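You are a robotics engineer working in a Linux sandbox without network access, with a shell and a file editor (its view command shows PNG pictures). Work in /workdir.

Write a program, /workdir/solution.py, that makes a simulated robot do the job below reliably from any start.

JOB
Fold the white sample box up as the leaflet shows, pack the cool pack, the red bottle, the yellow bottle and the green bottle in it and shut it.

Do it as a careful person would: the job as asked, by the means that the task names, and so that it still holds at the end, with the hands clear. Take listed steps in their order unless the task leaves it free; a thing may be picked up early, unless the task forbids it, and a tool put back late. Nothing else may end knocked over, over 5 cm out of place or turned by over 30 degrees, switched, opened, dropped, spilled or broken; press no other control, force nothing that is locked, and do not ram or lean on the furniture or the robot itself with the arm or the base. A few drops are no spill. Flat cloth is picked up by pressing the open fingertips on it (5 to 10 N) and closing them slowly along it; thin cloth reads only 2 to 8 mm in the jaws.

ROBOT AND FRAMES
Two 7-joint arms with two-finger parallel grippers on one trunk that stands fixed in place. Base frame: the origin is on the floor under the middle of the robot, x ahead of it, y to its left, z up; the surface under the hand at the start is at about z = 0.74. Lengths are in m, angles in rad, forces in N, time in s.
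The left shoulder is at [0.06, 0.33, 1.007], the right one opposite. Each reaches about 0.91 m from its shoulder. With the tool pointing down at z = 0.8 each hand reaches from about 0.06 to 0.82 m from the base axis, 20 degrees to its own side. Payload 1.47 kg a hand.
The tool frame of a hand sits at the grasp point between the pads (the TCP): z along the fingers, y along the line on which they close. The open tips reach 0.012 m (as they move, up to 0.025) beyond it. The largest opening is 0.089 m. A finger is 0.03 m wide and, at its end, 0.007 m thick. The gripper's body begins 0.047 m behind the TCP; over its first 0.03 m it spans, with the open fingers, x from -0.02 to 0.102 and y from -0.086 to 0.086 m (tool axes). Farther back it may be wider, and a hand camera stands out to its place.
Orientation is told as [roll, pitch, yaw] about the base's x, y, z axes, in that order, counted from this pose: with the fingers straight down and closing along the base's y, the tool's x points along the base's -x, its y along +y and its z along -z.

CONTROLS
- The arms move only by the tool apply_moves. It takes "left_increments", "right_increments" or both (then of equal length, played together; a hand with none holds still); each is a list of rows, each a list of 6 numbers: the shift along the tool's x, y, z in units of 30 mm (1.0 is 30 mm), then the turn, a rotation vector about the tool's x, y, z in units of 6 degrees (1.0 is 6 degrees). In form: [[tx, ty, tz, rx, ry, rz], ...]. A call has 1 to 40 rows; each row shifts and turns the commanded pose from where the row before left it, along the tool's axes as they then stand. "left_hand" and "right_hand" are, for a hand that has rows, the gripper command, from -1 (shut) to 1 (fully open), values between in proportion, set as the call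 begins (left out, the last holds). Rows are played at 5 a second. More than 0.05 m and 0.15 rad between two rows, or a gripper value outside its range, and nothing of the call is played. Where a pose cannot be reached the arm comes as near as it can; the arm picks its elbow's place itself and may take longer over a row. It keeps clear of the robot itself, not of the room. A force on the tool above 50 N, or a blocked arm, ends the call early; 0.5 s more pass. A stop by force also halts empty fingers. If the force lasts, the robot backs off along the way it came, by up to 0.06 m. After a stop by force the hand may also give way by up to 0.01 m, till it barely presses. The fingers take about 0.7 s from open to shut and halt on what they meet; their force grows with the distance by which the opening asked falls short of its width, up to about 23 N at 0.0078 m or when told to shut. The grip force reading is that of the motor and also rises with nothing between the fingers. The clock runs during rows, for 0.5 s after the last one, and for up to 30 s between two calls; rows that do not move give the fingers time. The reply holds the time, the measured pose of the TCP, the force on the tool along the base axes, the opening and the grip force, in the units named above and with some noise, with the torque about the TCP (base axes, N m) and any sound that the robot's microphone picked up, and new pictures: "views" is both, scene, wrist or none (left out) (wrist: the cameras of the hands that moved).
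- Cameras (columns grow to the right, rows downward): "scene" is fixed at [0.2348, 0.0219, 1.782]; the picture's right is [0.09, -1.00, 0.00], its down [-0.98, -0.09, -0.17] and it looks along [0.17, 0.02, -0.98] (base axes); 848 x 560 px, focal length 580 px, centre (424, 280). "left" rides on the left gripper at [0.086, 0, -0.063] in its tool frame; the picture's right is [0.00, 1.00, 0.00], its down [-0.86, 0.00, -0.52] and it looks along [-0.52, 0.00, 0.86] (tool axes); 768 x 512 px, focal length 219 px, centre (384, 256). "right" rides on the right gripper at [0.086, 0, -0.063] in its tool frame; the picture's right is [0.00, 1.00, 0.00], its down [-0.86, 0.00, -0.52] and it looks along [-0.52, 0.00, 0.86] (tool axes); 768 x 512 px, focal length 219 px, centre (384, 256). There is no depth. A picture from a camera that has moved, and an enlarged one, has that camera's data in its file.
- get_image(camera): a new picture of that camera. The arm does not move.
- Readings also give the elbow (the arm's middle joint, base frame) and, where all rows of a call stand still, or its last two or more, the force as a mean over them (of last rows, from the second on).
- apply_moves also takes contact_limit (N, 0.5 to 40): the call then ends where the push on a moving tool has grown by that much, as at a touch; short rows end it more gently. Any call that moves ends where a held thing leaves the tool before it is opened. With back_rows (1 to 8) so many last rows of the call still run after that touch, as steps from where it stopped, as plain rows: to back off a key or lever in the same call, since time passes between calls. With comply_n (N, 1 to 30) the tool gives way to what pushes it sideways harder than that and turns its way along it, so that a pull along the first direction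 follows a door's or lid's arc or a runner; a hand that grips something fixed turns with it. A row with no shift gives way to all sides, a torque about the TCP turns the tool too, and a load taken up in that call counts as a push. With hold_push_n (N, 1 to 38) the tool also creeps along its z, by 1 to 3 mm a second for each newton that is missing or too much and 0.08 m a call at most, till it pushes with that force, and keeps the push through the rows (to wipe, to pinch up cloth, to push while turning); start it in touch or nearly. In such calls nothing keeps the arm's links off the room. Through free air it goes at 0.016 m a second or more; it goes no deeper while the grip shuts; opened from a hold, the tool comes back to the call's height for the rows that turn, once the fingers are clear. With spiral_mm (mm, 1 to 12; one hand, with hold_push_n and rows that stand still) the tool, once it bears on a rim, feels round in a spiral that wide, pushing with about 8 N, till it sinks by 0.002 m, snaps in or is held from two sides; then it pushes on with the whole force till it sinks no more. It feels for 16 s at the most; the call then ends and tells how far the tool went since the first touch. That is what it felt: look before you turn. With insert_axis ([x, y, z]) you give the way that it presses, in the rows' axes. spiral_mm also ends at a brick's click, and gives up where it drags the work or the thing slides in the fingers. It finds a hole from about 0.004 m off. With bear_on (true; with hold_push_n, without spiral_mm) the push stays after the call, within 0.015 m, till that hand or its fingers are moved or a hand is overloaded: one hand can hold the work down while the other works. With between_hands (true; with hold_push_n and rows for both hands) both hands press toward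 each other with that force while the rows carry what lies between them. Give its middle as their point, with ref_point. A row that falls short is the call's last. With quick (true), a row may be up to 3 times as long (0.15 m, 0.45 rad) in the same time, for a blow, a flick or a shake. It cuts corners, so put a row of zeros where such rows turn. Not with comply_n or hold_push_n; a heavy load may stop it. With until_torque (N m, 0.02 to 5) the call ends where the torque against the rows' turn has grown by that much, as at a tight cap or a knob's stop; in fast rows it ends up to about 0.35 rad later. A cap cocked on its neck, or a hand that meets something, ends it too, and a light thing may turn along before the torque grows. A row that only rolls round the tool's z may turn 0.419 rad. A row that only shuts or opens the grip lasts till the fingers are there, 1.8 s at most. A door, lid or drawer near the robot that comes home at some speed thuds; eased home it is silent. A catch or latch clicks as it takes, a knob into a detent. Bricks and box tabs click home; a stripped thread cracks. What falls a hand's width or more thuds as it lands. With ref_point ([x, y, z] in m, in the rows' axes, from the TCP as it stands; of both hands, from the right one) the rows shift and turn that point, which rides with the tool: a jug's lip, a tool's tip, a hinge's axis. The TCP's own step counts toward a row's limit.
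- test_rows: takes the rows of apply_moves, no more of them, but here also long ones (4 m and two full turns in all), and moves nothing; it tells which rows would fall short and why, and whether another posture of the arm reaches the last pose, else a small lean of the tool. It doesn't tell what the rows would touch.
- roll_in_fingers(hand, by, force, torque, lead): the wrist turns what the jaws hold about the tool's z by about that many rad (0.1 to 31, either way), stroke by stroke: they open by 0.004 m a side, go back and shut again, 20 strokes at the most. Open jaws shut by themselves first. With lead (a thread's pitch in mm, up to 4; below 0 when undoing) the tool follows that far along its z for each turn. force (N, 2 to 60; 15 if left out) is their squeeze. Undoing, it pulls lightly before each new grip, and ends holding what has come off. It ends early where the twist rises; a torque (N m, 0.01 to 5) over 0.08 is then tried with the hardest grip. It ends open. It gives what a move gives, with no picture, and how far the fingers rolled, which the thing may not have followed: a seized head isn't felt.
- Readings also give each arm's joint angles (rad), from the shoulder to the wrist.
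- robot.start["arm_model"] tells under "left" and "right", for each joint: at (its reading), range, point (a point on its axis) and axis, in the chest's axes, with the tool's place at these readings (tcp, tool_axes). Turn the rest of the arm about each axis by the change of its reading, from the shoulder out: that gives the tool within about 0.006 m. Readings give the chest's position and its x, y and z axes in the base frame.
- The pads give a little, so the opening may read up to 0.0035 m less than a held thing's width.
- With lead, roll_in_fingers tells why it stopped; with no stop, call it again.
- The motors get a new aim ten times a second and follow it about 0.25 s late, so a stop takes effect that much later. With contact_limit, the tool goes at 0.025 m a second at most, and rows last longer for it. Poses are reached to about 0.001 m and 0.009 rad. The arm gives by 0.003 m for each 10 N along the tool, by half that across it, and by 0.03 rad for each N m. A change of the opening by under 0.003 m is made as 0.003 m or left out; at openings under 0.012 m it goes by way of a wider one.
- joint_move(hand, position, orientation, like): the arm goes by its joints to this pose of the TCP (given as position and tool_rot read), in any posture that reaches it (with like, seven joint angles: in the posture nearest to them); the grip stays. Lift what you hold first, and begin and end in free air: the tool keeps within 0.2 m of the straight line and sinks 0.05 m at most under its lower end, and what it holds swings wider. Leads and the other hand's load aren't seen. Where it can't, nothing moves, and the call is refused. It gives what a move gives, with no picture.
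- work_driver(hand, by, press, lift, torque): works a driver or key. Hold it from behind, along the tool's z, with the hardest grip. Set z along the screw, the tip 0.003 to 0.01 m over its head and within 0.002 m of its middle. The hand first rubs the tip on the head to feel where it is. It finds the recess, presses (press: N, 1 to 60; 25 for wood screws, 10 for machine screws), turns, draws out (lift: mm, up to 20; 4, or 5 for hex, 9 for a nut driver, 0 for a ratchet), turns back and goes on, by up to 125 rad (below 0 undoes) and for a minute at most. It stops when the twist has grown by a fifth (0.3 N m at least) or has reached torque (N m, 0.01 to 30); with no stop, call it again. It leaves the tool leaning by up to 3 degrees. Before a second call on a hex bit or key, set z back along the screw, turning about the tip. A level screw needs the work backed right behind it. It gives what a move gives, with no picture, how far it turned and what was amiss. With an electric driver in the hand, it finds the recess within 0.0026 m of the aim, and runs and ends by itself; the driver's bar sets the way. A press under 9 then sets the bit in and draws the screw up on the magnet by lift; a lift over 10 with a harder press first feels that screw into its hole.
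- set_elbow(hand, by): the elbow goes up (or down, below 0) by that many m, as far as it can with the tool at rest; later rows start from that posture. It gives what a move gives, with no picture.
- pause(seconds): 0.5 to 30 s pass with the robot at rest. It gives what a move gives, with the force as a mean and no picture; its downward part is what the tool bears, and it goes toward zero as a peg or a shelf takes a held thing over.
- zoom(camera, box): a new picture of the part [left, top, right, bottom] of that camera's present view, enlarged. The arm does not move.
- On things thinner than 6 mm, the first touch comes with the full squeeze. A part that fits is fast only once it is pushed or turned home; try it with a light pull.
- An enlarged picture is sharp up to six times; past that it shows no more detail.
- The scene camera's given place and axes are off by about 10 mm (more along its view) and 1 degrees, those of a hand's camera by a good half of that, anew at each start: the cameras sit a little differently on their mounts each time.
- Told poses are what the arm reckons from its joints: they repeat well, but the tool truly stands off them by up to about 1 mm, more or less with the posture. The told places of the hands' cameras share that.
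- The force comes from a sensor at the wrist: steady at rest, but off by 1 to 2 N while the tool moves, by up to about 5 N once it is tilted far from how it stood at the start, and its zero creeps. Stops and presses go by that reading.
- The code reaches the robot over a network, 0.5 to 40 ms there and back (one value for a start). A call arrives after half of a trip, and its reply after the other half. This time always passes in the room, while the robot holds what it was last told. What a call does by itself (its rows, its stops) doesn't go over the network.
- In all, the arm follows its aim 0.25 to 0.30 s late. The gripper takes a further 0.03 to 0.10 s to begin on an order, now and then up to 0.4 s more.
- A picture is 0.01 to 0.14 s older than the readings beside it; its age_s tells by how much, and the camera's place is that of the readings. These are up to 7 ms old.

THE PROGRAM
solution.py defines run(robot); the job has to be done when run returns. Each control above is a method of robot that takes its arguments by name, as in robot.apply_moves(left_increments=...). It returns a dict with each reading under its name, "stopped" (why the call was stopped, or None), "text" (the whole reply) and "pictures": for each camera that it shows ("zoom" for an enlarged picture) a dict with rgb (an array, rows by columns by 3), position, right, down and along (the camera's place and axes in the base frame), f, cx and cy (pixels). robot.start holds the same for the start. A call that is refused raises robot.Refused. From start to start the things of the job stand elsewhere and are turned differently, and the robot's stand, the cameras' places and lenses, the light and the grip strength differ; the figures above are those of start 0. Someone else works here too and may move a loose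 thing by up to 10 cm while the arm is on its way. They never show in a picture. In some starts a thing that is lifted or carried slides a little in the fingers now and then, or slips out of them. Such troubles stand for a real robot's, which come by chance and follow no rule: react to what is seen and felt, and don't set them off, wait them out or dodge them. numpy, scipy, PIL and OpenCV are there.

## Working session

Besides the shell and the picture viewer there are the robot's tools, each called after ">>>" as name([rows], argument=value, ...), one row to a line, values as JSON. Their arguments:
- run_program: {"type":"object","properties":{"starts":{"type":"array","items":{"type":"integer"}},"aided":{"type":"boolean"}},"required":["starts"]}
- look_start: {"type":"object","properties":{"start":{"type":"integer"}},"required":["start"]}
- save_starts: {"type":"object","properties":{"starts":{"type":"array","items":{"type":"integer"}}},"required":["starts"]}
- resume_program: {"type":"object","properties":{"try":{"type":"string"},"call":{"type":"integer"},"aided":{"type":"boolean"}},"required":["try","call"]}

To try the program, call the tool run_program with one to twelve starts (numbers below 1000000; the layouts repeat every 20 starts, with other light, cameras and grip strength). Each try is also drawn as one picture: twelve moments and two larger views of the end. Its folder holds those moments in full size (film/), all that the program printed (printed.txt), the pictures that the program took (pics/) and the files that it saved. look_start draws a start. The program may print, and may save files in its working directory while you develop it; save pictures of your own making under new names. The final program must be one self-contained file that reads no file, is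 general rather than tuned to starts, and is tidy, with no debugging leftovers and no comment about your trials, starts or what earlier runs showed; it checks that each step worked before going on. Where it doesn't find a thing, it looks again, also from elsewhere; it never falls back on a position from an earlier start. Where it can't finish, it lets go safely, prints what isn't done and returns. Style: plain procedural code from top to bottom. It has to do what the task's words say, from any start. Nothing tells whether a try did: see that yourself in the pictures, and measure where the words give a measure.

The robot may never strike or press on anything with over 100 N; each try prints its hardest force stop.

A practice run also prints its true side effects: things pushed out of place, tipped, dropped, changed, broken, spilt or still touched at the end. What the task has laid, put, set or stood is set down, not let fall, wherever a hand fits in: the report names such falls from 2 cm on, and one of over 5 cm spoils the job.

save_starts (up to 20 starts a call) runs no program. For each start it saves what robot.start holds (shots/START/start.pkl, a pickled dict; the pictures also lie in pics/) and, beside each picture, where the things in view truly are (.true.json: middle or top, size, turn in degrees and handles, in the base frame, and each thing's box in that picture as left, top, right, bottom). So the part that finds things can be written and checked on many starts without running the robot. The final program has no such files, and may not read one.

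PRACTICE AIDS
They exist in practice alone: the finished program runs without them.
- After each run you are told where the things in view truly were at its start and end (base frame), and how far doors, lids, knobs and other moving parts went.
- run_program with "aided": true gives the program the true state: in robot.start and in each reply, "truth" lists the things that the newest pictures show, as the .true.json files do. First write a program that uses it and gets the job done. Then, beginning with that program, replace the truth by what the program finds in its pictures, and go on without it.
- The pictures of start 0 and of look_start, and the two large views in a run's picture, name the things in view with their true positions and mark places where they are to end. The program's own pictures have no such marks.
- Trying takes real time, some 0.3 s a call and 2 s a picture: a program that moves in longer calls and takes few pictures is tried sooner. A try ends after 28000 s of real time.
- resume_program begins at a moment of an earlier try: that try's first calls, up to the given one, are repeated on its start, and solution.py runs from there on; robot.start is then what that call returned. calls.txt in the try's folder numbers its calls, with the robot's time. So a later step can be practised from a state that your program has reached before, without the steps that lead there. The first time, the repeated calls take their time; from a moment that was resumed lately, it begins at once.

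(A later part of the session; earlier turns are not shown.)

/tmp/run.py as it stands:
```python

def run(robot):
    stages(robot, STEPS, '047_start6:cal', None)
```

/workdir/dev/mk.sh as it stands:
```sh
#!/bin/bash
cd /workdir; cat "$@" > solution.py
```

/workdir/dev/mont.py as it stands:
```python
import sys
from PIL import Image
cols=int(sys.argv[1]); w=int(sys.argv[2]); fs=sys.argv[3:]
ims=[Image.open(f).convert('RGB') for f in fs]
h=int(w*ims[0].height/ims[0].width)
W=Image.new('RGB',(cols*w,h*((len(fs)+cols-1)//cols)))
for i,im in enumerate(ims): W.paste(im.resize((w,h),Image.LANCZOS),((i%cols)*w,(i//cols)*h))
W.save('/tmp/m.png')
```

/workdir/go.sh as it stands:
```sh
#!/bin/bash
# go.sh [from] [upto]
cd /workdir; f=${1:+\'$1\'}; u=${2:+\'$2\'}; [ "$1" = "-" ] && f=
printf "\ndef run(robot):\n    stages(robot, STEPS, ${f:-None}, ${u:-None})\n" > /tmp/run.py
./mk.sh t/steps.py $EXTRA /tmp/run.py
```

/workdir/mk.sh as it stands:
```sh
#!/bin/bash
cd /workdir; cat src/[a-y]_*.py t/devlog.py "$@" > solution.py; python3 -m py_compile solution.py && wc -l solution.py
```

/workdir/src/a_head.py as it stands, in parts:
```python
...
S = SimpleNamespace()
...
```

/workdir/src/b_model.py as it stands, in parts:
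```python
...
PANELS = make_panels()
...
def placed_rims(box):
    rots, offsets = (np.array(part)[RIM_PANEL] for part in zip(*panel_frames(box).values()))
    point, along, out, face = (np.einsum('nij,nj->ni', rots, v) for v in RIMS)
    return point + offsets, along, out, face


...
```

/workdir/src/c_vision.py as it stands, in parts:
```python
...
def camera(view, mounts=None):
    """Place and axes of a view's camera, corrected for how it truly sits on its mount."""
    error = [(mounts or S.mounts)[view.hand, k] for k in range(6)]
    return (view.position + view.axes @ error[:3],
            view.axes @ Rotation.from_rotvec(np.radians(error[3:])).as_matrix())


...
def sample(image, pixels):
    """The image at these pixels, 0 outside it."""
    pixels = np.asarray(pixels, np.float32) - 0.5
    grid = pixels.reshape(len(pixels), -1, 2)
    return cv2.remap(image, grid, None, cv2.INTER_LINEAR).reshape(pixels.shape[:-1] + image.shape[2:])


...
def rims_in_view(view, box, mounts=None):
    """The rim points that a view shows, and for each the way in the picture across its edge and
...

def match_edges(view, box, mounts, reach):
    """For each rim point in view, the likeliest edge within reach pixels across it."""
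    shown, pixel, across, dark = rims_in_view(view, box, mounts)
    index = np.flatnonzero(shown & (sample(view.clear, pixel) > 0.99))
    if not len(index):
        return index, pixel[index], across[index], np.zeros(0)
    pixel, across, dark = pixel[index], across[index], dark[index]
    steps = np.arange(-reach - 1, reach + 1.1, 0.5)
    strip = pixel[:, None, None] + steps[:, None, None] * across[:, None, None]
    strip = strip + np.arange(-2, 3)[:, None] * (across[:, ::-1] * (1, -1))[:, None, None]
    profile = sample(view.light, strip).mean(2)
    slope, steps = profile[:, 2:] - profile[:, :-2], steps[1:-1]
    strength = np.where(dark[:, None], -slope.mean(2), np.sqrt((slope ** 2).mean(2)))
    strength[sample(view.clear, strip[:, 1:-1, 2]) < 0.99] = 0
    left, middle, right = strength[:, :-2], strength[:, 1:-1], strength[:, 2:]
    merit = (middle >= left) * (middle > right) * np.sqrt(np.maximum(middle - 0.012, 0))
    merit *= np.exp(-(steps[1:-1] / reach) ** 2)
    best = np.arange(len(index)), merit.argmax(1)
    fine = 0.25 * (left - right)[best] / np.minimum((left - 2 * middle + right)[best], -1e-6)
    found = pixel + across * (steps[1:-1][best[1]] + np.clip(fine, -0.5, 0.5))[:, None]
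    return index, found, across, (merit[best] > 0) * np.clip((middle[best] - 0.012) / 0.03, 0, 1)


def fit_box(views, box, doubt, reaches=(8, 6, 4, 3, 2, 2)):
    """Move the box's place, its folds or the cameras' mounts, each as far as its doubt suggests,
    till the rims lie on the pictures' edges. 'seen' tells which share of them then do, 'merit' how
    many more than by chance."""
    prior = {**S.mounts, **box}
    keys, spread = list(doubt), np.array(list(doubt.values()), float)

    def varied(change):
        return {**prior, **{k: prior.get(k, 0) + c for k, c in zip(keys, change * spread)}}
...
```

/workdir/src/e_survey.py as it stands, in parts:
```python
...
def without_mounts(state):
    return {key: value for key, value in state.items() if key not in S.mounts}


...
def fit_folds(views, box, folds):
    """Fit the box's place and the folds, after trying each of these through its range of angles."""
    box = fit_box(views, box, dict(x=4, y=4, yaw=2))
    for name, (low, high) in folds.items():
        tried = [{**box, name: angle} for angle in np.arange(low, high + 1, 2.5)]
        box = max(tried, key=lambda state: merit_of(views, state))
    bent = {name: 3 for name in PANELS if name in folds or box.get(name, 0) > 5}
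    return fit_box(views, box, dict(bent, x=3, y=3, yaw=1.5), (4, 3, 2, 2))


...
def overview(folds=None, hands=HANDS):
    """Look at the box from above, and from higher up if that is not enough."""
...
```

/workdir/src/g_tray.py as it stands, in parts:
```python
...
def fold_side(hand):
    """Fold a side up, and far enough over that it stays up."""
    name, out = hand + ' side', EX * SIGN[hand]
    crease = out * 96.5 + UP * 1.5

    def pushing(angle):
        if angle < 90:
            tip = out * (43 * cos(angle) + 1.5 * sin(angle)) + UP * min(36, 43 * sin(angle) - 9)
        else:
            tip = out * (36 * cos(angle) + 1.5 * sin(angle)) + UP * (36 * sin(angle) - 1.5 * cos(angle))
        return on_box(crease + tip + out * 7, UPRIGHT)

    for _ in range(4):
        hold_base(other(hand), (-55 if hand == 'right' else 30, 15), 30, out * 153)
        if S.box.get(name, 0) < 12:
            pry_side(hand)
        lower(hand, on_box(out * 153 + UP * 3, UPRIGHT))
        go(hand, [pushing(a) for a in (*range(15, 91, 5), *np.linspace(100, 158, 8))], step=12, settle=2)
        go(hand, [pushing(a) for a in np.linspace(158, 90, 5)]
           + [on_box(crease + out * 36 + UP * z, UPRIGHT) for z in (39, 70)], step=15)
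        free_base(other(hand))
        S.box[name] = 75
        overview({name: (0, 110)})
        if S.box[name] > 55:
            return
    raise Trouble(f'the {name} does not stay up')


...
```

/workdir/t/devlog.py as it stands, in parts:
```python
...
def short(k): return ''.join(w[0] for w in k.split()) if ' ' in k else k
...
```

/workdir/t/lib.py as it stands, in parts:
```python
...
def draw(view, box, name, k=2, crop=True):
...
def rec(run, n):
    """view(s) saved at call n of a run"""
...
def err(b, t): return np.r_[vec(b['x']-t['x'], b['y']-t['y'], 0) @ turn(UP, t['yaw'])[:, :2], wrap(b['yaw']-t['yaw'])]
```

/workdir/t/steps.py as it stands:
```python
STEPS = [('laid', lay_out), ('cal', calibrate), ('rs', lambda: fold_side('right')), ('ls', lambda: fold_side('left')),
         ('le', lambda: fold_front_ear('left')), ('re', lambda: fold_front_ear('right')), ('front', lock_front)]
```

>>> resume_program(try="047_start6", call=35, aided=true)

```text
start 6: the program ran to its end; ended at 208 s after 76 calls; force stops 0; side effects: none; picture: runs/049_start6/film.png
truly, at the start (base frame, m): white sample box middle [0.473, 0.152, 0.741], turned -4.0 degrees; cool pack middle [0.52, -0.296, 0.758], turned -68.0 degrees; white sample box inside top [0.473, 0.154, 0.743], turned -4.0 degrees; red bottle middle [0.421, -0.214, 0.763], turned -68.0 degrees; yellow bottle middle [0.477, -0.191, 0.763], turned -68.0 degrees; green bottle middle [0.532, -0.168, 0.763], turned -68.0 degrees; white sample board middle [0.497, -0.24, 0.744], turned -68.0 degrees; white sample box front wall middle [0.466, 0.061, 0.741], turned to -0.0 degrees (shut 90.0, open 0.0); white sample box left side middle [0.355, 0.16, 0.741], turned to 0.0 degrees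 (shut 90.0, open 0.0); white sample box wall top middle [0.465, 0.037, 0.741], turned to -0.0 degrees (shut 90.0, open 0.0); white sample box back wall middle [0.479, 0.243, 0.741], turned to -0.0 degrees (shut 90.0, open 0.0); white sample box left front ear middle [0.349, 0.067, 0.741], turned to -0.0 degrees (shut 90.0, open 0.0); white sample box inner wall middle [0.463, 0.012, 0.741], turned to 0.0 degrees (shut 90.0, open 0.0); white sample box left back ear middle [0.361, 0.25, 0.741], turned to 0.0 degrees (shut 90.0, open 0.0); white sample box right side middle [0.591, 0.144, 0.741], turned to 0.0 degrees (shut 90.0, open 0.0); white sample box right front ear middle [0.584, 0.051, 0.741], turned to -0.0 degrees (shut 90.0, open 0.0)
truly, at the end (base frame, m): white sample box middle [0.438, 0.211, 0.742], turned -57.0 degrees; cool pack middle [0.52, -0.296, 0.758], turned -68.0 degrees; white sample box inside top [0.439, 0.212, 0.743], turned -57.0 degrees; red bottle middle [0.421, -0.214, 0.763], turned -68.0 degrees; yellow bottle middle [0.477, -0.191, 0.763], turned -68.0 degrees; green bottle middle [0.532, -0.168, 0.763], turned -68.0 degrees; white sample box left front ear middle [0.302, 0.249, 0.761], turned to -10.3 degrees (shut 90.0, open 0.0); white sample box right side middle [0.495, 0.125, 0.762], turned to 73.4 degrees (shut 90.0, open 0.0); white sample box back wall middle [0.514, 0.261, 0.741], turned to -0.0 degrees (shut 90.0, open 0.0); white sample box right back ear middle [0.571, 0.174, 0.761], turned to -4.2 degrees (shut 90.0, open 0.0); white sample box left side middle [0.382, 0.296, 0.762], turned to 75.2 degrees (shut 90.0, open 0.0); white sample box front wall middle [0.362, 0.161, 0.742], turned to 0.0 degrees (shut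 90.0, open 0.0); white sample box right front ear middle [0.418, 0.073, 0.762], turned to -4.3 degrees (shut 90.0, open 0.0); white sample box wall top middle [0.342, 0.147, 0.742], turned to -0.0 degrees (shut 90.0, open 0.0); white sample box left back ear middle [0.454, 0.349, 0.761], turned to -10.3 degrees (shut 90.0, open 0.0); white sample box inner wall middle [0.321, 0.134, 0.742], turned to -0.0 degrees (shut 90.0, open 0.0)
truly, parts that move: white sample box front wall turns from 90 (shut) to 0 (open) degrees: -0 at the start, -0 to -0 on the way, 0 at the end; white sample box left side turns from 90 (shut) to 0 (open) degrees: 0 at the start, 0 to 146.5 on the way, 75.2 at the end; white sample box wall top turns from 90 (shut) to 0 (open) degrees: -0 at the start, -0 to -0 on the way, -0 at the end; white sample box back wall turns from 90 (shut) to 0 (open) degrees: -0 at the start, -0 to -0 on the way, -0 at the end; white sample box left front ear turns from 90 (shut) to 0 (open) degrees: -0 at the start, -26.6 to -0 on the way, -10.3 at the end; white sample box inner wall turns from 90 (shut) to 0 (open) degrees: 0 at the start, 0 to 0 on the way, -0 at the end; white sample box left back ear turns from 90 (shut) to 0 (open) degrees: 0 at the start, -26.6 to 0 on the way, -10.3 at the end; white sample box right side turns from 90 (shut) to 0 (open) degrees: 0 at the start, 0 to 142.3 on the way, 73.4 at the end
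[59] t115 rs box 438 214 -56.4 seen 0.87 err [-0.6 -0.5] -0.1 rs 73/74 rfe 0/-4 rbe 0/-4
[82] t160 ls box 438 213 -56.5 seen 0.74 err [-0.8 -0.3] 0.2 ls 75/75 lfe 0/-10 lbe 0/-10 rs 72/73 rfe 0/-4 rbe 0/-4
 (most recent call last):
  File "solution.py", line 1153, in stages
    f(); report(n); save(n)
    ~^^
  File "solution.py", line 1179, in <lambda>
    ('le', lambda: fold_front_ear('left')), ('re', lambda: fold_front_ear('right')), ('front', lock_front)]
                   ~~~~~~~~~~~~~~^^^^^^^^
  File "solution.py", line 986, in fold_front_ear
    hold_base(other(hand), (-45 if hand == 'right' else 25, 25), 20, vec(146 * SIGN[hand], -100, 7))
    ~~~~~~~~~^^^^^^^^^^^^^^^^^^^^^^^^^^^^^^^^^^^^^^^^^^^^^^^^^^^^^^^^^^^^^^^^^^^^^^^^^^^^^^^^^^^^^^^
  File "solution.py", line 902, in hold_base
    raise Trouble('the box does not stay in place')
<run_path>.Trouble: the box does not stay in place

[111] t208 failed box 437 212 -56.4 seen 0.58 err [-1.4 -0.6] 0.3 ls 75/75 lfe 0/-10 lbe 0/-10 rs 73/73 rfe 0/-4 rbe 0/-4
```

```bash
cd /workdir; sed -n '/^59 /,$p' runs/049_start6/trace.txt | cut -c1-190; cat > t/show.py <<'E'
import sys
exec(open('/workdir/t/lib.py').read())
run = sys.argv[1]; files = []
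for n in sys.argv[2:]:
    for v in rec('/workdir/runs/'+run, int(n)):
        S.mounts = v.d['mounts']; S.mount_doubt = 2; v = [w for w in rec('/workdir/runs/'+run, int(n)) if w.hand == v.hand][0]
        b = v.d['box']; draw(v, b, '/tmp/s%s.png' % n); files.append('/tmp/s%s.png' % n)
        f = fit_box([v], b, {}, (2,)); print(n, v.hand, 'seen %.2f merit %.0f' % (f['seen'], f['merit']))
import os; os.system('python3 /workdir/dev/mont.py 2 750 ' + ' '.join(files))
E
python3 t/show.py 049_start6 81 82 90 91
```

```text
59 track:675<overview:690<fold_side:961 right true [-0.2  0.2] 0.3 rs 74 rfe -4 rbe -4
60 travel:559<hover:876<hold_base:888 | L7 tip[-152.6   -0.9   65.7] F[-0.1  0.2  0.1] g0.0 | R7 tip[30.6 15.2 67.5] F[0.1 0.3 0. ] g0.0
61 track:675<stayed:698<hover:877 left true [0.6 0.5] 0.1 rs 74 rfe -4 rbe -4
62 track:675<stayed:698<hover:877 right true [0.6 0.5] 0.1 rs 74 rfe -4 rbe -4
63 lower:514<hold_base:890<fold_side:952 | R5 tip[30.7 15.6 15.9] F[ 0.2  0.3 -0.2] g0.0
64 hold_base:892<fold_side:952 | R10 tip[30.6 15.3  7.2] F[-0.2  1.3 22.5] g0.0
65 hold_base:897<fold_side:952 | R3 tip[30.7 15.2  7.2] F[-0.1  1.5 28. ] g0.0
66 track:675<stayed:698<hold_base:899 left true [0.9 0.6] 0.0 rs 74 rfe -4 rbe -4
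67 track:675<stayed:698<hold_base:899 right true [0.9 0.6] 0.0 rs 74 rfe -4 rbe -4
68 lower:514<pry_side:914<fold_side:954 | L5 tip[-152.8   -0.6    6.2] F[0.  0.1 0.2] g0.0 | R0 tip[30.5 15.   7.2] F[-0.1  1.5 28.2] g0.0
69 pry_side:916<fold_side:954 | L9 tip[-145.    -1.4    0.1] F[-4.2 -1.4  5.2] g0.0 | R0 tip[30.5 15.   7.2] F[ 0.   1.7 28. ] g0.0
70 pry_side:925<fold_side:954 | L3 tip[-144.    -1.5    0.6] F[-9.4  1.4 -0. ] g0.0 | R0 tip[30.6 15.   7.2] F[ 0.2  1.4 28.3] g0.0
71 pry_side:925<fold_side:954 | L3 tip[-144.    -1.5    0.4] F[-10.9   0.2   2.6] g0.0 | R0 tip[30.7 15.   7.2] F[ 0.4  1.5 28.3] g0.0
72 pry_side:933<fold_side:954 | L7 tip[-141.9   -1.8    9.2] F[-9.9 -1.3 -1.4] g0.0 | R0 tip[31.4 14.7  7.1] F[ 0.9  2.6 28.1] g0.0
73 pry_side:933<fold_side:954 | L15 tip[-130.2   -1.5   30.2] F[-9.2 -0.7  3.4] g0.0 | R0 tip[31.8 14.6  7.1] F[ 1.1  2.5 28.1] g0.0
74 pry_side:936<fold_side:954 | L4 tip[-151.5   -0.6   31.4] F[0.1 0.2 0.1] g0.0 | R0 tip[31.7 14.6  7. ] F[ 0.8  2.7 27.8] g0.0
75 lower:514<fold_side:955 | L4 tip[-152.6   -0.     3.6] F[0.2 0.1 0.3] g0.0 | R0 tip[31.7 14.6  7. ] F[ 1.   2.5 28.1] g0.0
76 fold_side:956 | L26 tip[-70.7   0.2  20. ] F[-8.4 -6.4 20.3] g0.0 | R0 tip[31.9 14.5  7.1] F[ 1.1  2.9 27.7] g0.0
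77 fold_side:957 | L10 tip[-132.4    0.4   72.1] F[0.3 0.2 0.2] g0.0 | R0 tip[31.9 14.5  7. ] F[ 1.2  1.8 28.3] g0.0
78 free_base:906<fold_side:959 | R6 tip[30.2 13.9  8.3] F[-0.2  0.3  0. ] g0.0
79 free_base:907<fold_side:959 | R3 tip[30.2 14.6 77.6] F[ 0.1  0.2 -0.7] g0.0
80 travel:559<overview:689<fold_side:961 | L7 tip[-115.3   30.4  169.9] F[-0.2 -0.3  0.7] g0.0 | R7 tip[115.1  30.1 169.1] F[ 0.7 -0.   0. ] g0.0
81 track:675<overview:690<fold_side:961 left true [ 1.8 -0. ] -0.5 ls 75 lfe -10 lbe -10 rs 73 rfe -4 rbe -4
82 track:675<overview:690<fold_side:961 right true [ 1.8 -0. ] -0.5 ls 75 lfe -10 lbe -10 rs 73 rfe -4 rbe -4
83 travel:559<hover:876<hold_base:888 | L9 tip[-145.8  -99.7   71.9] F[0.  0.  0.3] g0.0 | R9 tip[25.3 24.9 67.5] F[ 0.3  0.5 -0.1] g0.0
84 track:675<stayed:698<hover:877 left true [0.8 0.3] -0.2 ls 75 lfe -10 lbe -10 rs 73 rfe -4 rbe -4
85 track:675<stayed:698<hover:877 right true [0.8 0.3] -0.2 ls 75 lfe -10 lbe -10 rs 73 rfe -4 rbe -4
86 lower:514<hold_base:890<fold_front_ear:986 | R5 tip[25.4 24.7 15.5] F[ 0.3  0.5 -0.3] g0.0
87 hold_base:892<fold_front_ear:986 | R9 tip[25.5 24.6  7.2] F[-0.2  2.1 17.6] g0.0
88 track:675<stayed:698<hold_base:899 left true [0.9 1.8] -0.3 ls 75 lfe -10 lbe -10 rs 73 rfe -4 rbe -4
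89 track:675<stayed:698<hold_base:899 right true [0.9 1.8] -0.3 ls 75 lfe -10 lbe -10 rs 73 rfe -4 rbe -4
90 free_base:906<hold_base:901<fold_front_ear:986 | R4 tip[25.9 24.1  8.1] F[0.3 0.5 0.1] g0.0
91 free_base:907<hold_base:901<fold_front_ear:986 | R3 tip[24.9 24.1 78.7] F[ 0.2  0.2 -0.2] g0.0
92 travel:559<hover:876<hold_base:888 | L5 tip[-145.8 -100.7   72.6] F[0.3 0.3 0.2] g0.0 | R5 tip[25.6 24.6 67.2] F[ 0.5  0.4 -0.2] g0.0
93 track:675<stayed:698<hover:877 left true [1.1 1.4] -0.3 ls 75 lfe -10 lbe -10 rs 73 rfe -4 rbe -4
94 track:675<stayed:698<hover:877 right true [1.1 1.4] -0.3 ls 75 lfe -10 lbe -10 rs 73 rfe -4 rbe -4
95 lower:514<hold_base:890<fold_front_ear:986 | R5 tip[25.9 24.3 16. ] F[ 0.2  0.5 -0.3] g0.0
96 hold_base:892<fold_front_ear:986 | R9 tip[25.5 24.7  7.4] F[-0.2  2.9 17.6] g0.0
97 track:675<stayed:698<hold_base:899 left true [1.1 1.5] -0.2 ls 75 lfe -10 lbe -10 rs 73 rfe -4 rbe -4
98 track:675<stayed:698<hold_base:899 right true [1.1 1.5] -0.2 ls 75 lfe -10 lbe -10 rs 73 rfe -4 rbe -4
99 free_base:906<hold_base:901<fold_front_ear:986 | R4 tip[25.7 24.1  8.1] F[ 0.1  0.9 -0.1] g0.0
100 free_base:907<hold_base:901<fold_front_ear:986 | R3 tip[25.9 23.7 78.5] F[ 0.8  0.8 -0.4] g0.0
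101 travel:559<hover:876<hold_base:888 | L5 tip[-145.9 -100.6   71.9] F[0.  0.  0.2] g0.0 | R5 tip[25.8 24.2 67.7] F[ 0.2  0.6 -0.2] g0.0
102 track:675<stayed:698<hover:877 left true [1.3 1.1] -0.2 ls 75 lfe -10 lbe -10 rs 73 rfe -4 rbe -4
103 track:675<stayed:698<hover:877 right true [1.3 1.1] -0.2 ls 75 lfe -10 lbe -10 rs 73 rfe -4 rbe -4
104 lower:514<hold_base:890<fold_front_ear:986 | R5 tip[25.8 24.6 15.5] F[ 0.2  0.6 -0.2] g0.0
105 hold_base:892<fold_front_ear:986 | R9 tip[25.8 24.6  7.1] F[-0.8  2.6 17.8] g0.0
106 track:675<stayed:698<hold_base:899 left true [1.1 1.2] -0.2 ls 75 lfe -10 lbe -10 rs 73 rfe -4 rbe -4
107 track:675<stayed:698<hold_base:899 right true [1.1 1.2] -0.2 ls 75 lfe -10 lbe -10 rs 73 rfe -4 rbe -4
108 free_base:906<hold_base:901<fold_front_ear:986 | R4 tip[26.1 24.   8.3] F[0.3 0.5 0.1] g0.0
109 free_base:907<hold_base:901<fold_front_ear:986 | R3 tip[26.1 23.7 78.4] F[-0.1  0.4 -0.3] g0.0
110  left true [1.4 0.6] -0.3 ls 75 lfe -10 lbe -10 rs 73 rfe -4 rbe -4
111  right true [1.4 0.6] -0.3 ls 75 lfe -10 lbe -10 rs 73 rfe -4 rbe -4
81 left seen 0.24 merit -18
82 right seen 0.36 merit 16Traceback (most recent call last):
  File "/workdir/t/show.py", line 5, in <module>
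    for v in rec('/workdir/runs/'+run, int(n)):
             ~~~^^^^^^^^^^^^^^^^^^^^^^^^^^^^^^
  File "<string>", line 32, in rec
FileNotFoundError: [Errno 2] No such file or directory: '/workdir/runs/049_start6/v090.pkl'
```

View /tmp/m.png

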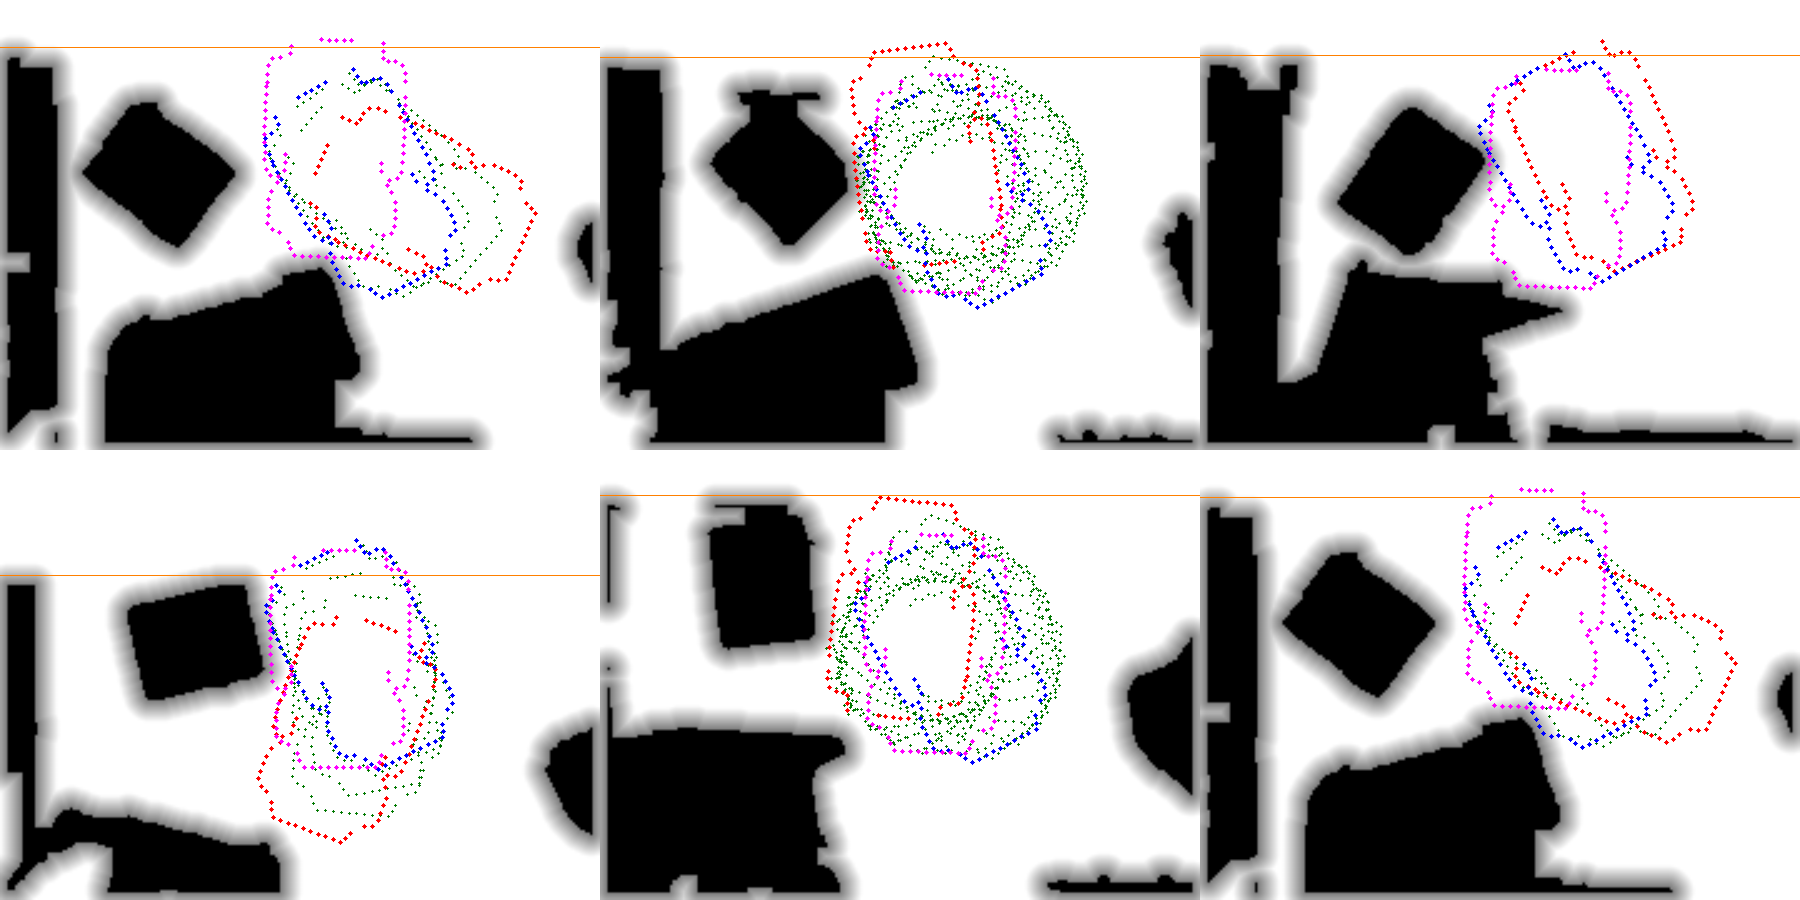

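```bash
cd /workdir; python3 t/show.py 049_start6 84 85 88 89
```

```text
84 left seen 0.45 merit 22
85 right seen 0.57 merit 62
88 left seen 0.53 merit 34
89 right seen 0.42 merit 21
```

View /tmp/m.png

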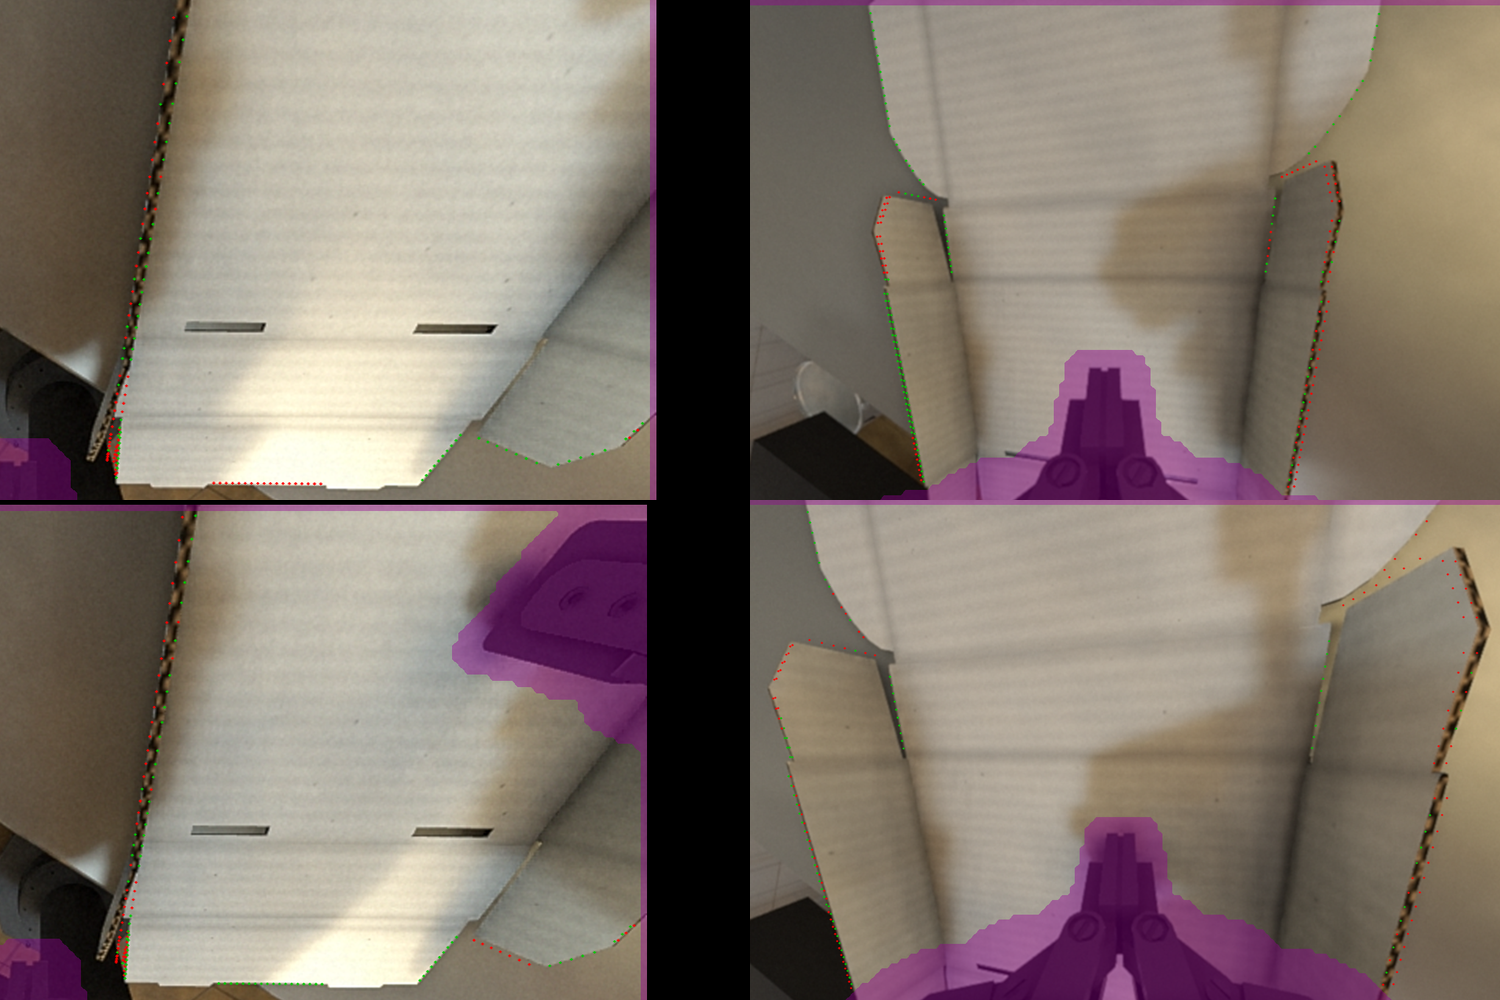

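```bash
cd /workdir; python3 - <<'E'
p='src/c_vision.py'; s=open(p).read()
a=s.index("def match_edges"); b=s.index("def fit_box")
s=s[:a]+'''def match_edges(view, box, mounts, reach):
    """For each rim point in view, the likeliest edge within reach steps across it. A step is a pixel,
    or a millimetre where that is more."""
    shown, pixel, across, dark = rims_in_view(view, box, mounts)
    index = np.flatnonzero(shown & (sample(view.clear, pixel) > 0.99))
    if not len(index):
        return index, pixel[index], across[index], np.zeros(0)
    eye, rot = camera(view, mounts)
    size = np.maximum(1, view.f / ((placed_rims(box)[0][index] - eye) @ rot[:, 2:]))
    pixel, across, dark = pixel[index], across[index] * size, dark[index]
    steps = np.arange(-reach - 1, reach + 1.1, 0.5)
    strip = pixel[:, None, None] + steps[:, None, None] * across[:, None, None]
    strip = strip + np.arange(-2, 3)[:, None] * (across[:, ::-1] * (1, -1))[:, None, None]
    profile = sample(view.light, strip).mean(2)
    slope, steps = profile[:, 2:] - profile[:, :-2], steps[1:-1]
    strength = np.where(dark[:, None], -slope.mean(2), np.sqrt((slope ** 2).mean(2)))
    strength[sample(view.clear, strip[:, 1:-1, 2]) < 0.99] = 0
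    left, middle, right = strength[:, :-2], strength[:, 1:-1], strength[:, 2:]
    merit = (middle >= left) * (middle > right) * np.sqrt(np.maximum(middle - 0.012, 0))
    merit *= np.exp(-(steps[1:-1] / reach) ** 2)
    best = np.arange(len(index)), merit.argmax(1)
    fine = 0.25 * (left - right)[best] / np.minimum((left - 2 * middle + right)[best], -1e-6)
    found = pixel + across * (steps[1:-1][best[1]] + np.clip(fine, -0.5, 0.5))[:, None]
    return index, found, across / size ** 2, (merit[best] > 0) * np.clip((middle[best] - 0.012) / 0.03, 0, 1)


'''+s[b:]
open(p,'w').write(s)
p='src/g_tray.py'; s=open(p).read()
s=s.replace("overview({name: (0, 110)})","overview({name: (0, 110), hand + ' front ear': (-20, 5), hand + ' back ear': (-20, 5)})")
s=s.replace("np.linspace(100, 158, 8)","np.linspace(100, 154, 8)").replace("np.linspace(158, 90, 5)","np.linspace(154, 90, 5)")
open(p,'w').write(s)
p='src/e_survey.py'; s=open(p).read()
s=s.replace("if name in folds or box.get(name, 0) > 5}","if name in folds or name in box}")
open(p,'w').write(s)
E
cat > /tmp/a.py <<'E'
exec(open('/workdir/t/lib.py').read())
run='/workdir/runs/049_start6'; S.mounts = rec(run, 81)[0].d['mounts']; S.mount_doubt = 2
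def sh(b,t): print('seen %.2f merit %.0f' % (b['seen'], b['merit']), err(b,t), {short(k): (round(b[k]), t.get(k)) for k in PANELS if k in b})
V = rec(run,58)+rec(run,59); b = fit_folds(V, V[0].d['box'], {'right side': (0,110), 'right front ear': (-20,5), 'right back ear': (-20,5)}); sh(b, V[1].true)
b['left side']=75
V = rec(run,81)+rec(run,82); b = fit_folds(V, without_mounts(b), {'left side': (0,110), 'left front ear': (-20,5), 'left back ear': (-20,5)}); sh(b, V[1].true)
for n in (84, 88, 93, 97):
    V = rec(run,n)+rec(run,n+1); t0=time.time(); b = fit_folds(V, without_mounts(b), {}); sh(b, V[1].true)
print(time.time()-t0)
draw(V[0], b, '/tmp/a.png'); draw(V[1], b, '/tmp/b.png')
E
python3 /tmp/a.py; python3 dev/mont.py 2 750 /tmp/a.png /tmp/b.png
```

```text
seen 0.95 merit 323 [-0.68 -0.53 -0.13] {'rs': (73, 73.5), 'rfe': (-3, -4.3), 'rbe': (-4, -4.3)}
seen 0.91 merit 351 [-0.85 -0.4   0.18] {'ls': (75, 75.2), 'lfe': (-9, -10.3), 'lbe': (-10, -10.3), 'rs': (72, 73.4), 'rfe': (-4, -4.3), 'rbe': (-4, -4.2)}
seen 0.89 merit 220 [-0.87 -1.14  0.25] {'ls': (75, 75.2), 'lfe': (-11, -10.3), 'lbe': (-10, -10.3), 'rs': (73, 73.4), 'rfe': (-4, -4.3), 'rbe': (-4, -4.2)}
seen 0.88 merit 186 [-0.8  -1.44  0.33] {'ls': (76, 75.2), 'lfe': (-11, -10.3), 'lbe': (-10, -10.3), 'rs': (74, 73.4), 'rfe': (-5, -4.3), 'rbe': (-4, -4.2)}
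seen 0.89 merit 220 [-1.16 -0.99  0.22] {'ls': (76, 75.2), 'lfe': (-11, -10.3), 'lbe': (-10, -10.3), 'rs': (73, 73.4), 'rfe': (-4, -4.3), 'rbe': (-4, -4.2)}
seen 0.88 merit 188 [-1.21 -1.11  0.25] {'ls': (76, 75.2), 'lfe': (-11, -10.3), 'lbe': (-9, -10.3), 'rs': (74, 73.4), 'rfe': (-4, -4.3), 'rbe': (-4, -4.2)}
0.13953375816345215
```

View /tmp/m.png

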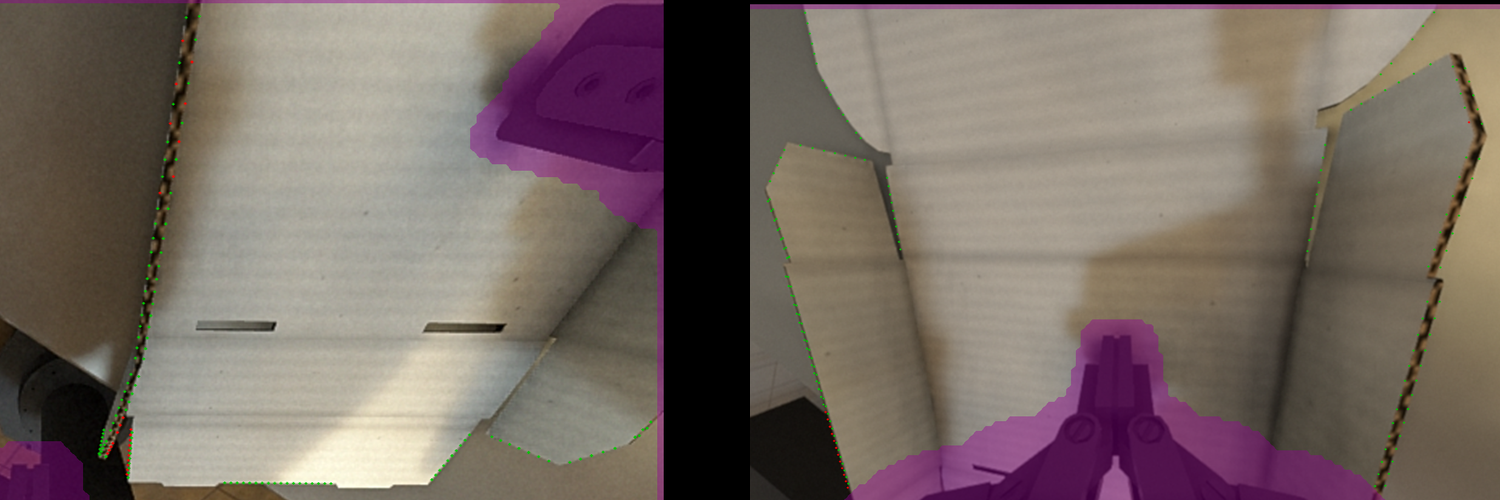

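```bash
cd /workdir; ./go.sh 047_start6:cal
```

```text
1185 solution.py
```

>>> resume_program(try="047_start6", call=35, aided=true)

```text
start 6: the program ran to its end; ended at 253 s after 101 calls; force stops 1, the hardest at 51 N; side effects: lab box inner is still touched; lab box left side is still touched; picture: runs/050_start6/film.png
truly, at the start (base frame, m): white sample box middle [0.473, 0.152, 0.741], turned -4.0 degrees; cool pack middle [0.52, -0.296, 0.758], turned -68.0 degrees; white sample box inside top [0.473, 0.154, 0.743], turned -4.0 degrees; red bottle middle [0.421, -0.214, 0.763], turned -68.0 degrees; yellow bottle middle [0.477, -0.191, 0.763], turned -68.0 degrees; green bottle middle [0.532, -0.168, 0.763], turned -68.0 degrees; white sample board middle [0.497, -0.24, 0.744], turned -68.0 degrees; white sample box front wall middle [0.466, 0.061, 0.741], turned to -0.0 degrees (shut 90.0, open 0.0); white sample box left side middle [0.355, 0.16, 0.741], turned to 0.0 degrees (shut 90.0, open 0.0); white sample box wall top middle [0.465, 0.037, 0.741], turned to -0.0 degrees (shut 90.0, open 0.0); white sample box back wall middle [0.479, 0.243, 0.741], turned to -0.0 degrees (shut 90.0, open 0.0); white sample box left front ear middle [0.349, 0.067, 0.741], turned to -0.0 degrees (shut 90.0, open 0.0); white sample box inner wall middle [0.463, 0.012, 0.741], turned to 0.0 degrees (shut 90.0, open 0.0); white sample box left back ear middle [0.361, 0.25, 0.741], turned to 0.0 degrees (shut 90.0, open 0.0); white sample box right side middle [0.591, 0.144, 0.741], turned to 0.0 degrees (shut 90.0, open 0.0); white sample box right front ear middle [0.584, 0.051, 0.741], turned to -0.0 degrees (shut 90.0,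 open 0.0)
truly, at the end (base frame, m): white sample box middle [0.441, 0.212, 0.742], turned -56.0 degrees; cool pack middle [0.52, -0.296, 0.758], turned -68.0 degrees; white sample box inside top [0.443, 0.213, 0.743], turned -56.0 degrees; red bottle middle [0.421, -0.214, 0.763], turned -68.0 degrees; yellow bottle middle [0.477, -0.191, 0.763], turned -68.0 degrees; green bottle middle [0.532, -0.168, 0.763], turned -68.0 degrees; white sample box left side middle [0.387, 0.292, 0.763], turned to 89.9 degrees (shut 90.0, open 0.0); white sample box inner wall middle [0.407, 0.189, 0.782], turned to 26.0 degrees (shut 90.0, open 0.0); white sample box wall top middle [0.387, 0.176, 0.785], turned to 75.1 degrees (shut 90.0, open 0.0); white sample box right front ear middle [0.436, 0.122, 0.763], turned to 113.9 degrees (shut 90.0, open 0.0); white sample box front wall middle [0.384, 0.174, 0.763], turned to 91.0 degrees (shut 90.0, open 0.0); white sample box left front ear middle [0.351, 0.236, 0.763], turned to 100.0 degrees (shut 90.0, open 0.0); white sample box left back ear middle [0.46, 0.345, 0.763], turned to -5.9 degrees (shut 90.0, open 0.0); white sample box right side middle [0.495, 0.133, 0.763], turned to 90.8 degrees (shut 90.0, open 0.0); white sample box back wall middle [0.516, 0.263, 0.742], turned to -0.0 degrees (shut 90.0, open 0.0); white sample box right back ear middle [0.57, 0.183, 0.763], turned to -0.8 degrees (shut 90.0, open 0.0)
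truly, parts that move: white sample box front wall turns from 90 (shut) to 0 (open) degrees: -0 at the start, -0 to 91.6 on the way, 91 at the end; white sample box left side turns from 90 (shut) to 0 (open) degrees: 0 at the start, 0 to 143.5 on the way, 89.9 at the end; white sample box wall top turns from 90 (shut) to 0 (open) degrees: -0 at the start, -0 to 76.1 on the way, 75.1 at the end; white sample box back wall turns from 90 (shut) to 0 (open) degrees: -0 at the start, -0.1 to 5.8 on the way, -0 at the end; white sample box left front ear turns from 90 (shut) to 0 (open) degrees: -0 at the start, -19 to 168.8 on the way, 100 at the end; white sample box inner wall turns from 90 (shut) to 0 (open) degrees: 0 at the start, 0 to 26.6 on the way, 26 at the end; white sample box left back ear turns from 90 (shut) to 0 (open) degrees: 0 at the start, -19 to 0 on the way, -5.9 at the end; white sample box right side turns from 90 (shut) to 0 (open) degrees: 0 at the start, 0 to 140 on the way, 90.8 at the end
[59] t113 rs box 438 213 -56.3 seen 0.91 err [-0.5 -0.5] 0.0 rs 72/72
[82] t155 ls box 439 212 -56.4 seen 0.89 err [-0.7 -0.4] -0.1 ls 74/74 lfe -3/-6 lbe -6/-6 rs 72/72
[98] t182 le box 438 211 -56.4 seen 0.85 err [-0.8 -0.6] -0.1 ls 66/66 lfe 87/87 lbe -6/-6 rs 72/72
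[115] t209 re box 437 212 -56.4 seen 0.89 err [-1.1 -0.5] -0.1 ls 66/66 lfe 87/87 lbe -7/-6 rs 64/65 rfe 87/87
[131] t241 raised box 440 214 -55.9 seen 0.73 err [-0.8 -0.1] -0.0 front 90/87 top 0/6 inner 0/5 ls 90/91 lfe 86/89 lbe -6/-6 rs 91/73 rfe 85/88
   [134] STOP stopped in row 6 (right hand): the force on the tool passed its limit at 51 N (the reading
l_front()
    ~~~~~~~~~~^^
  File "solution.py", line 1056, in roll_front
    go('right', [finger(-38, 7, push, leaning) for push in ((-4, -3), (-1, -18))], step=3, swing=3, settle=2)
    ~~^^^^^^^^^^^^^^^^^^^^^^^^^^^^^^^^^^^^^^^^^^^^^^^^^^^^^^^^^^^^^^^^^^^^^^^^^^^^^^^^^^^^^^^^^^^^^^^^^^^^^^^
  File "solution.py", line 508, in go
    return move({hand: path}, None if gap is None else {hand: gap}, **how)
  File "solution.py", line 498, in move
    raise Trouble('an arm was stopped: ' + stopped)
<run_path>.Trouble: an arm was stopped: stopped in row 6 (right hand): the force on the tool passed its limit at 51 N (the readings are from after the stop); the commanded pose is now the measured one

[136] t253 failed box 440 214 -55.9 seen 0.73 err [-2.2 -0.3] -0.0 front 90/91 top 0/75 inner 0/26 ls 90/90 lfe 86/100 lbe -6/-6 rs 91/91 rfe 85/114
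```

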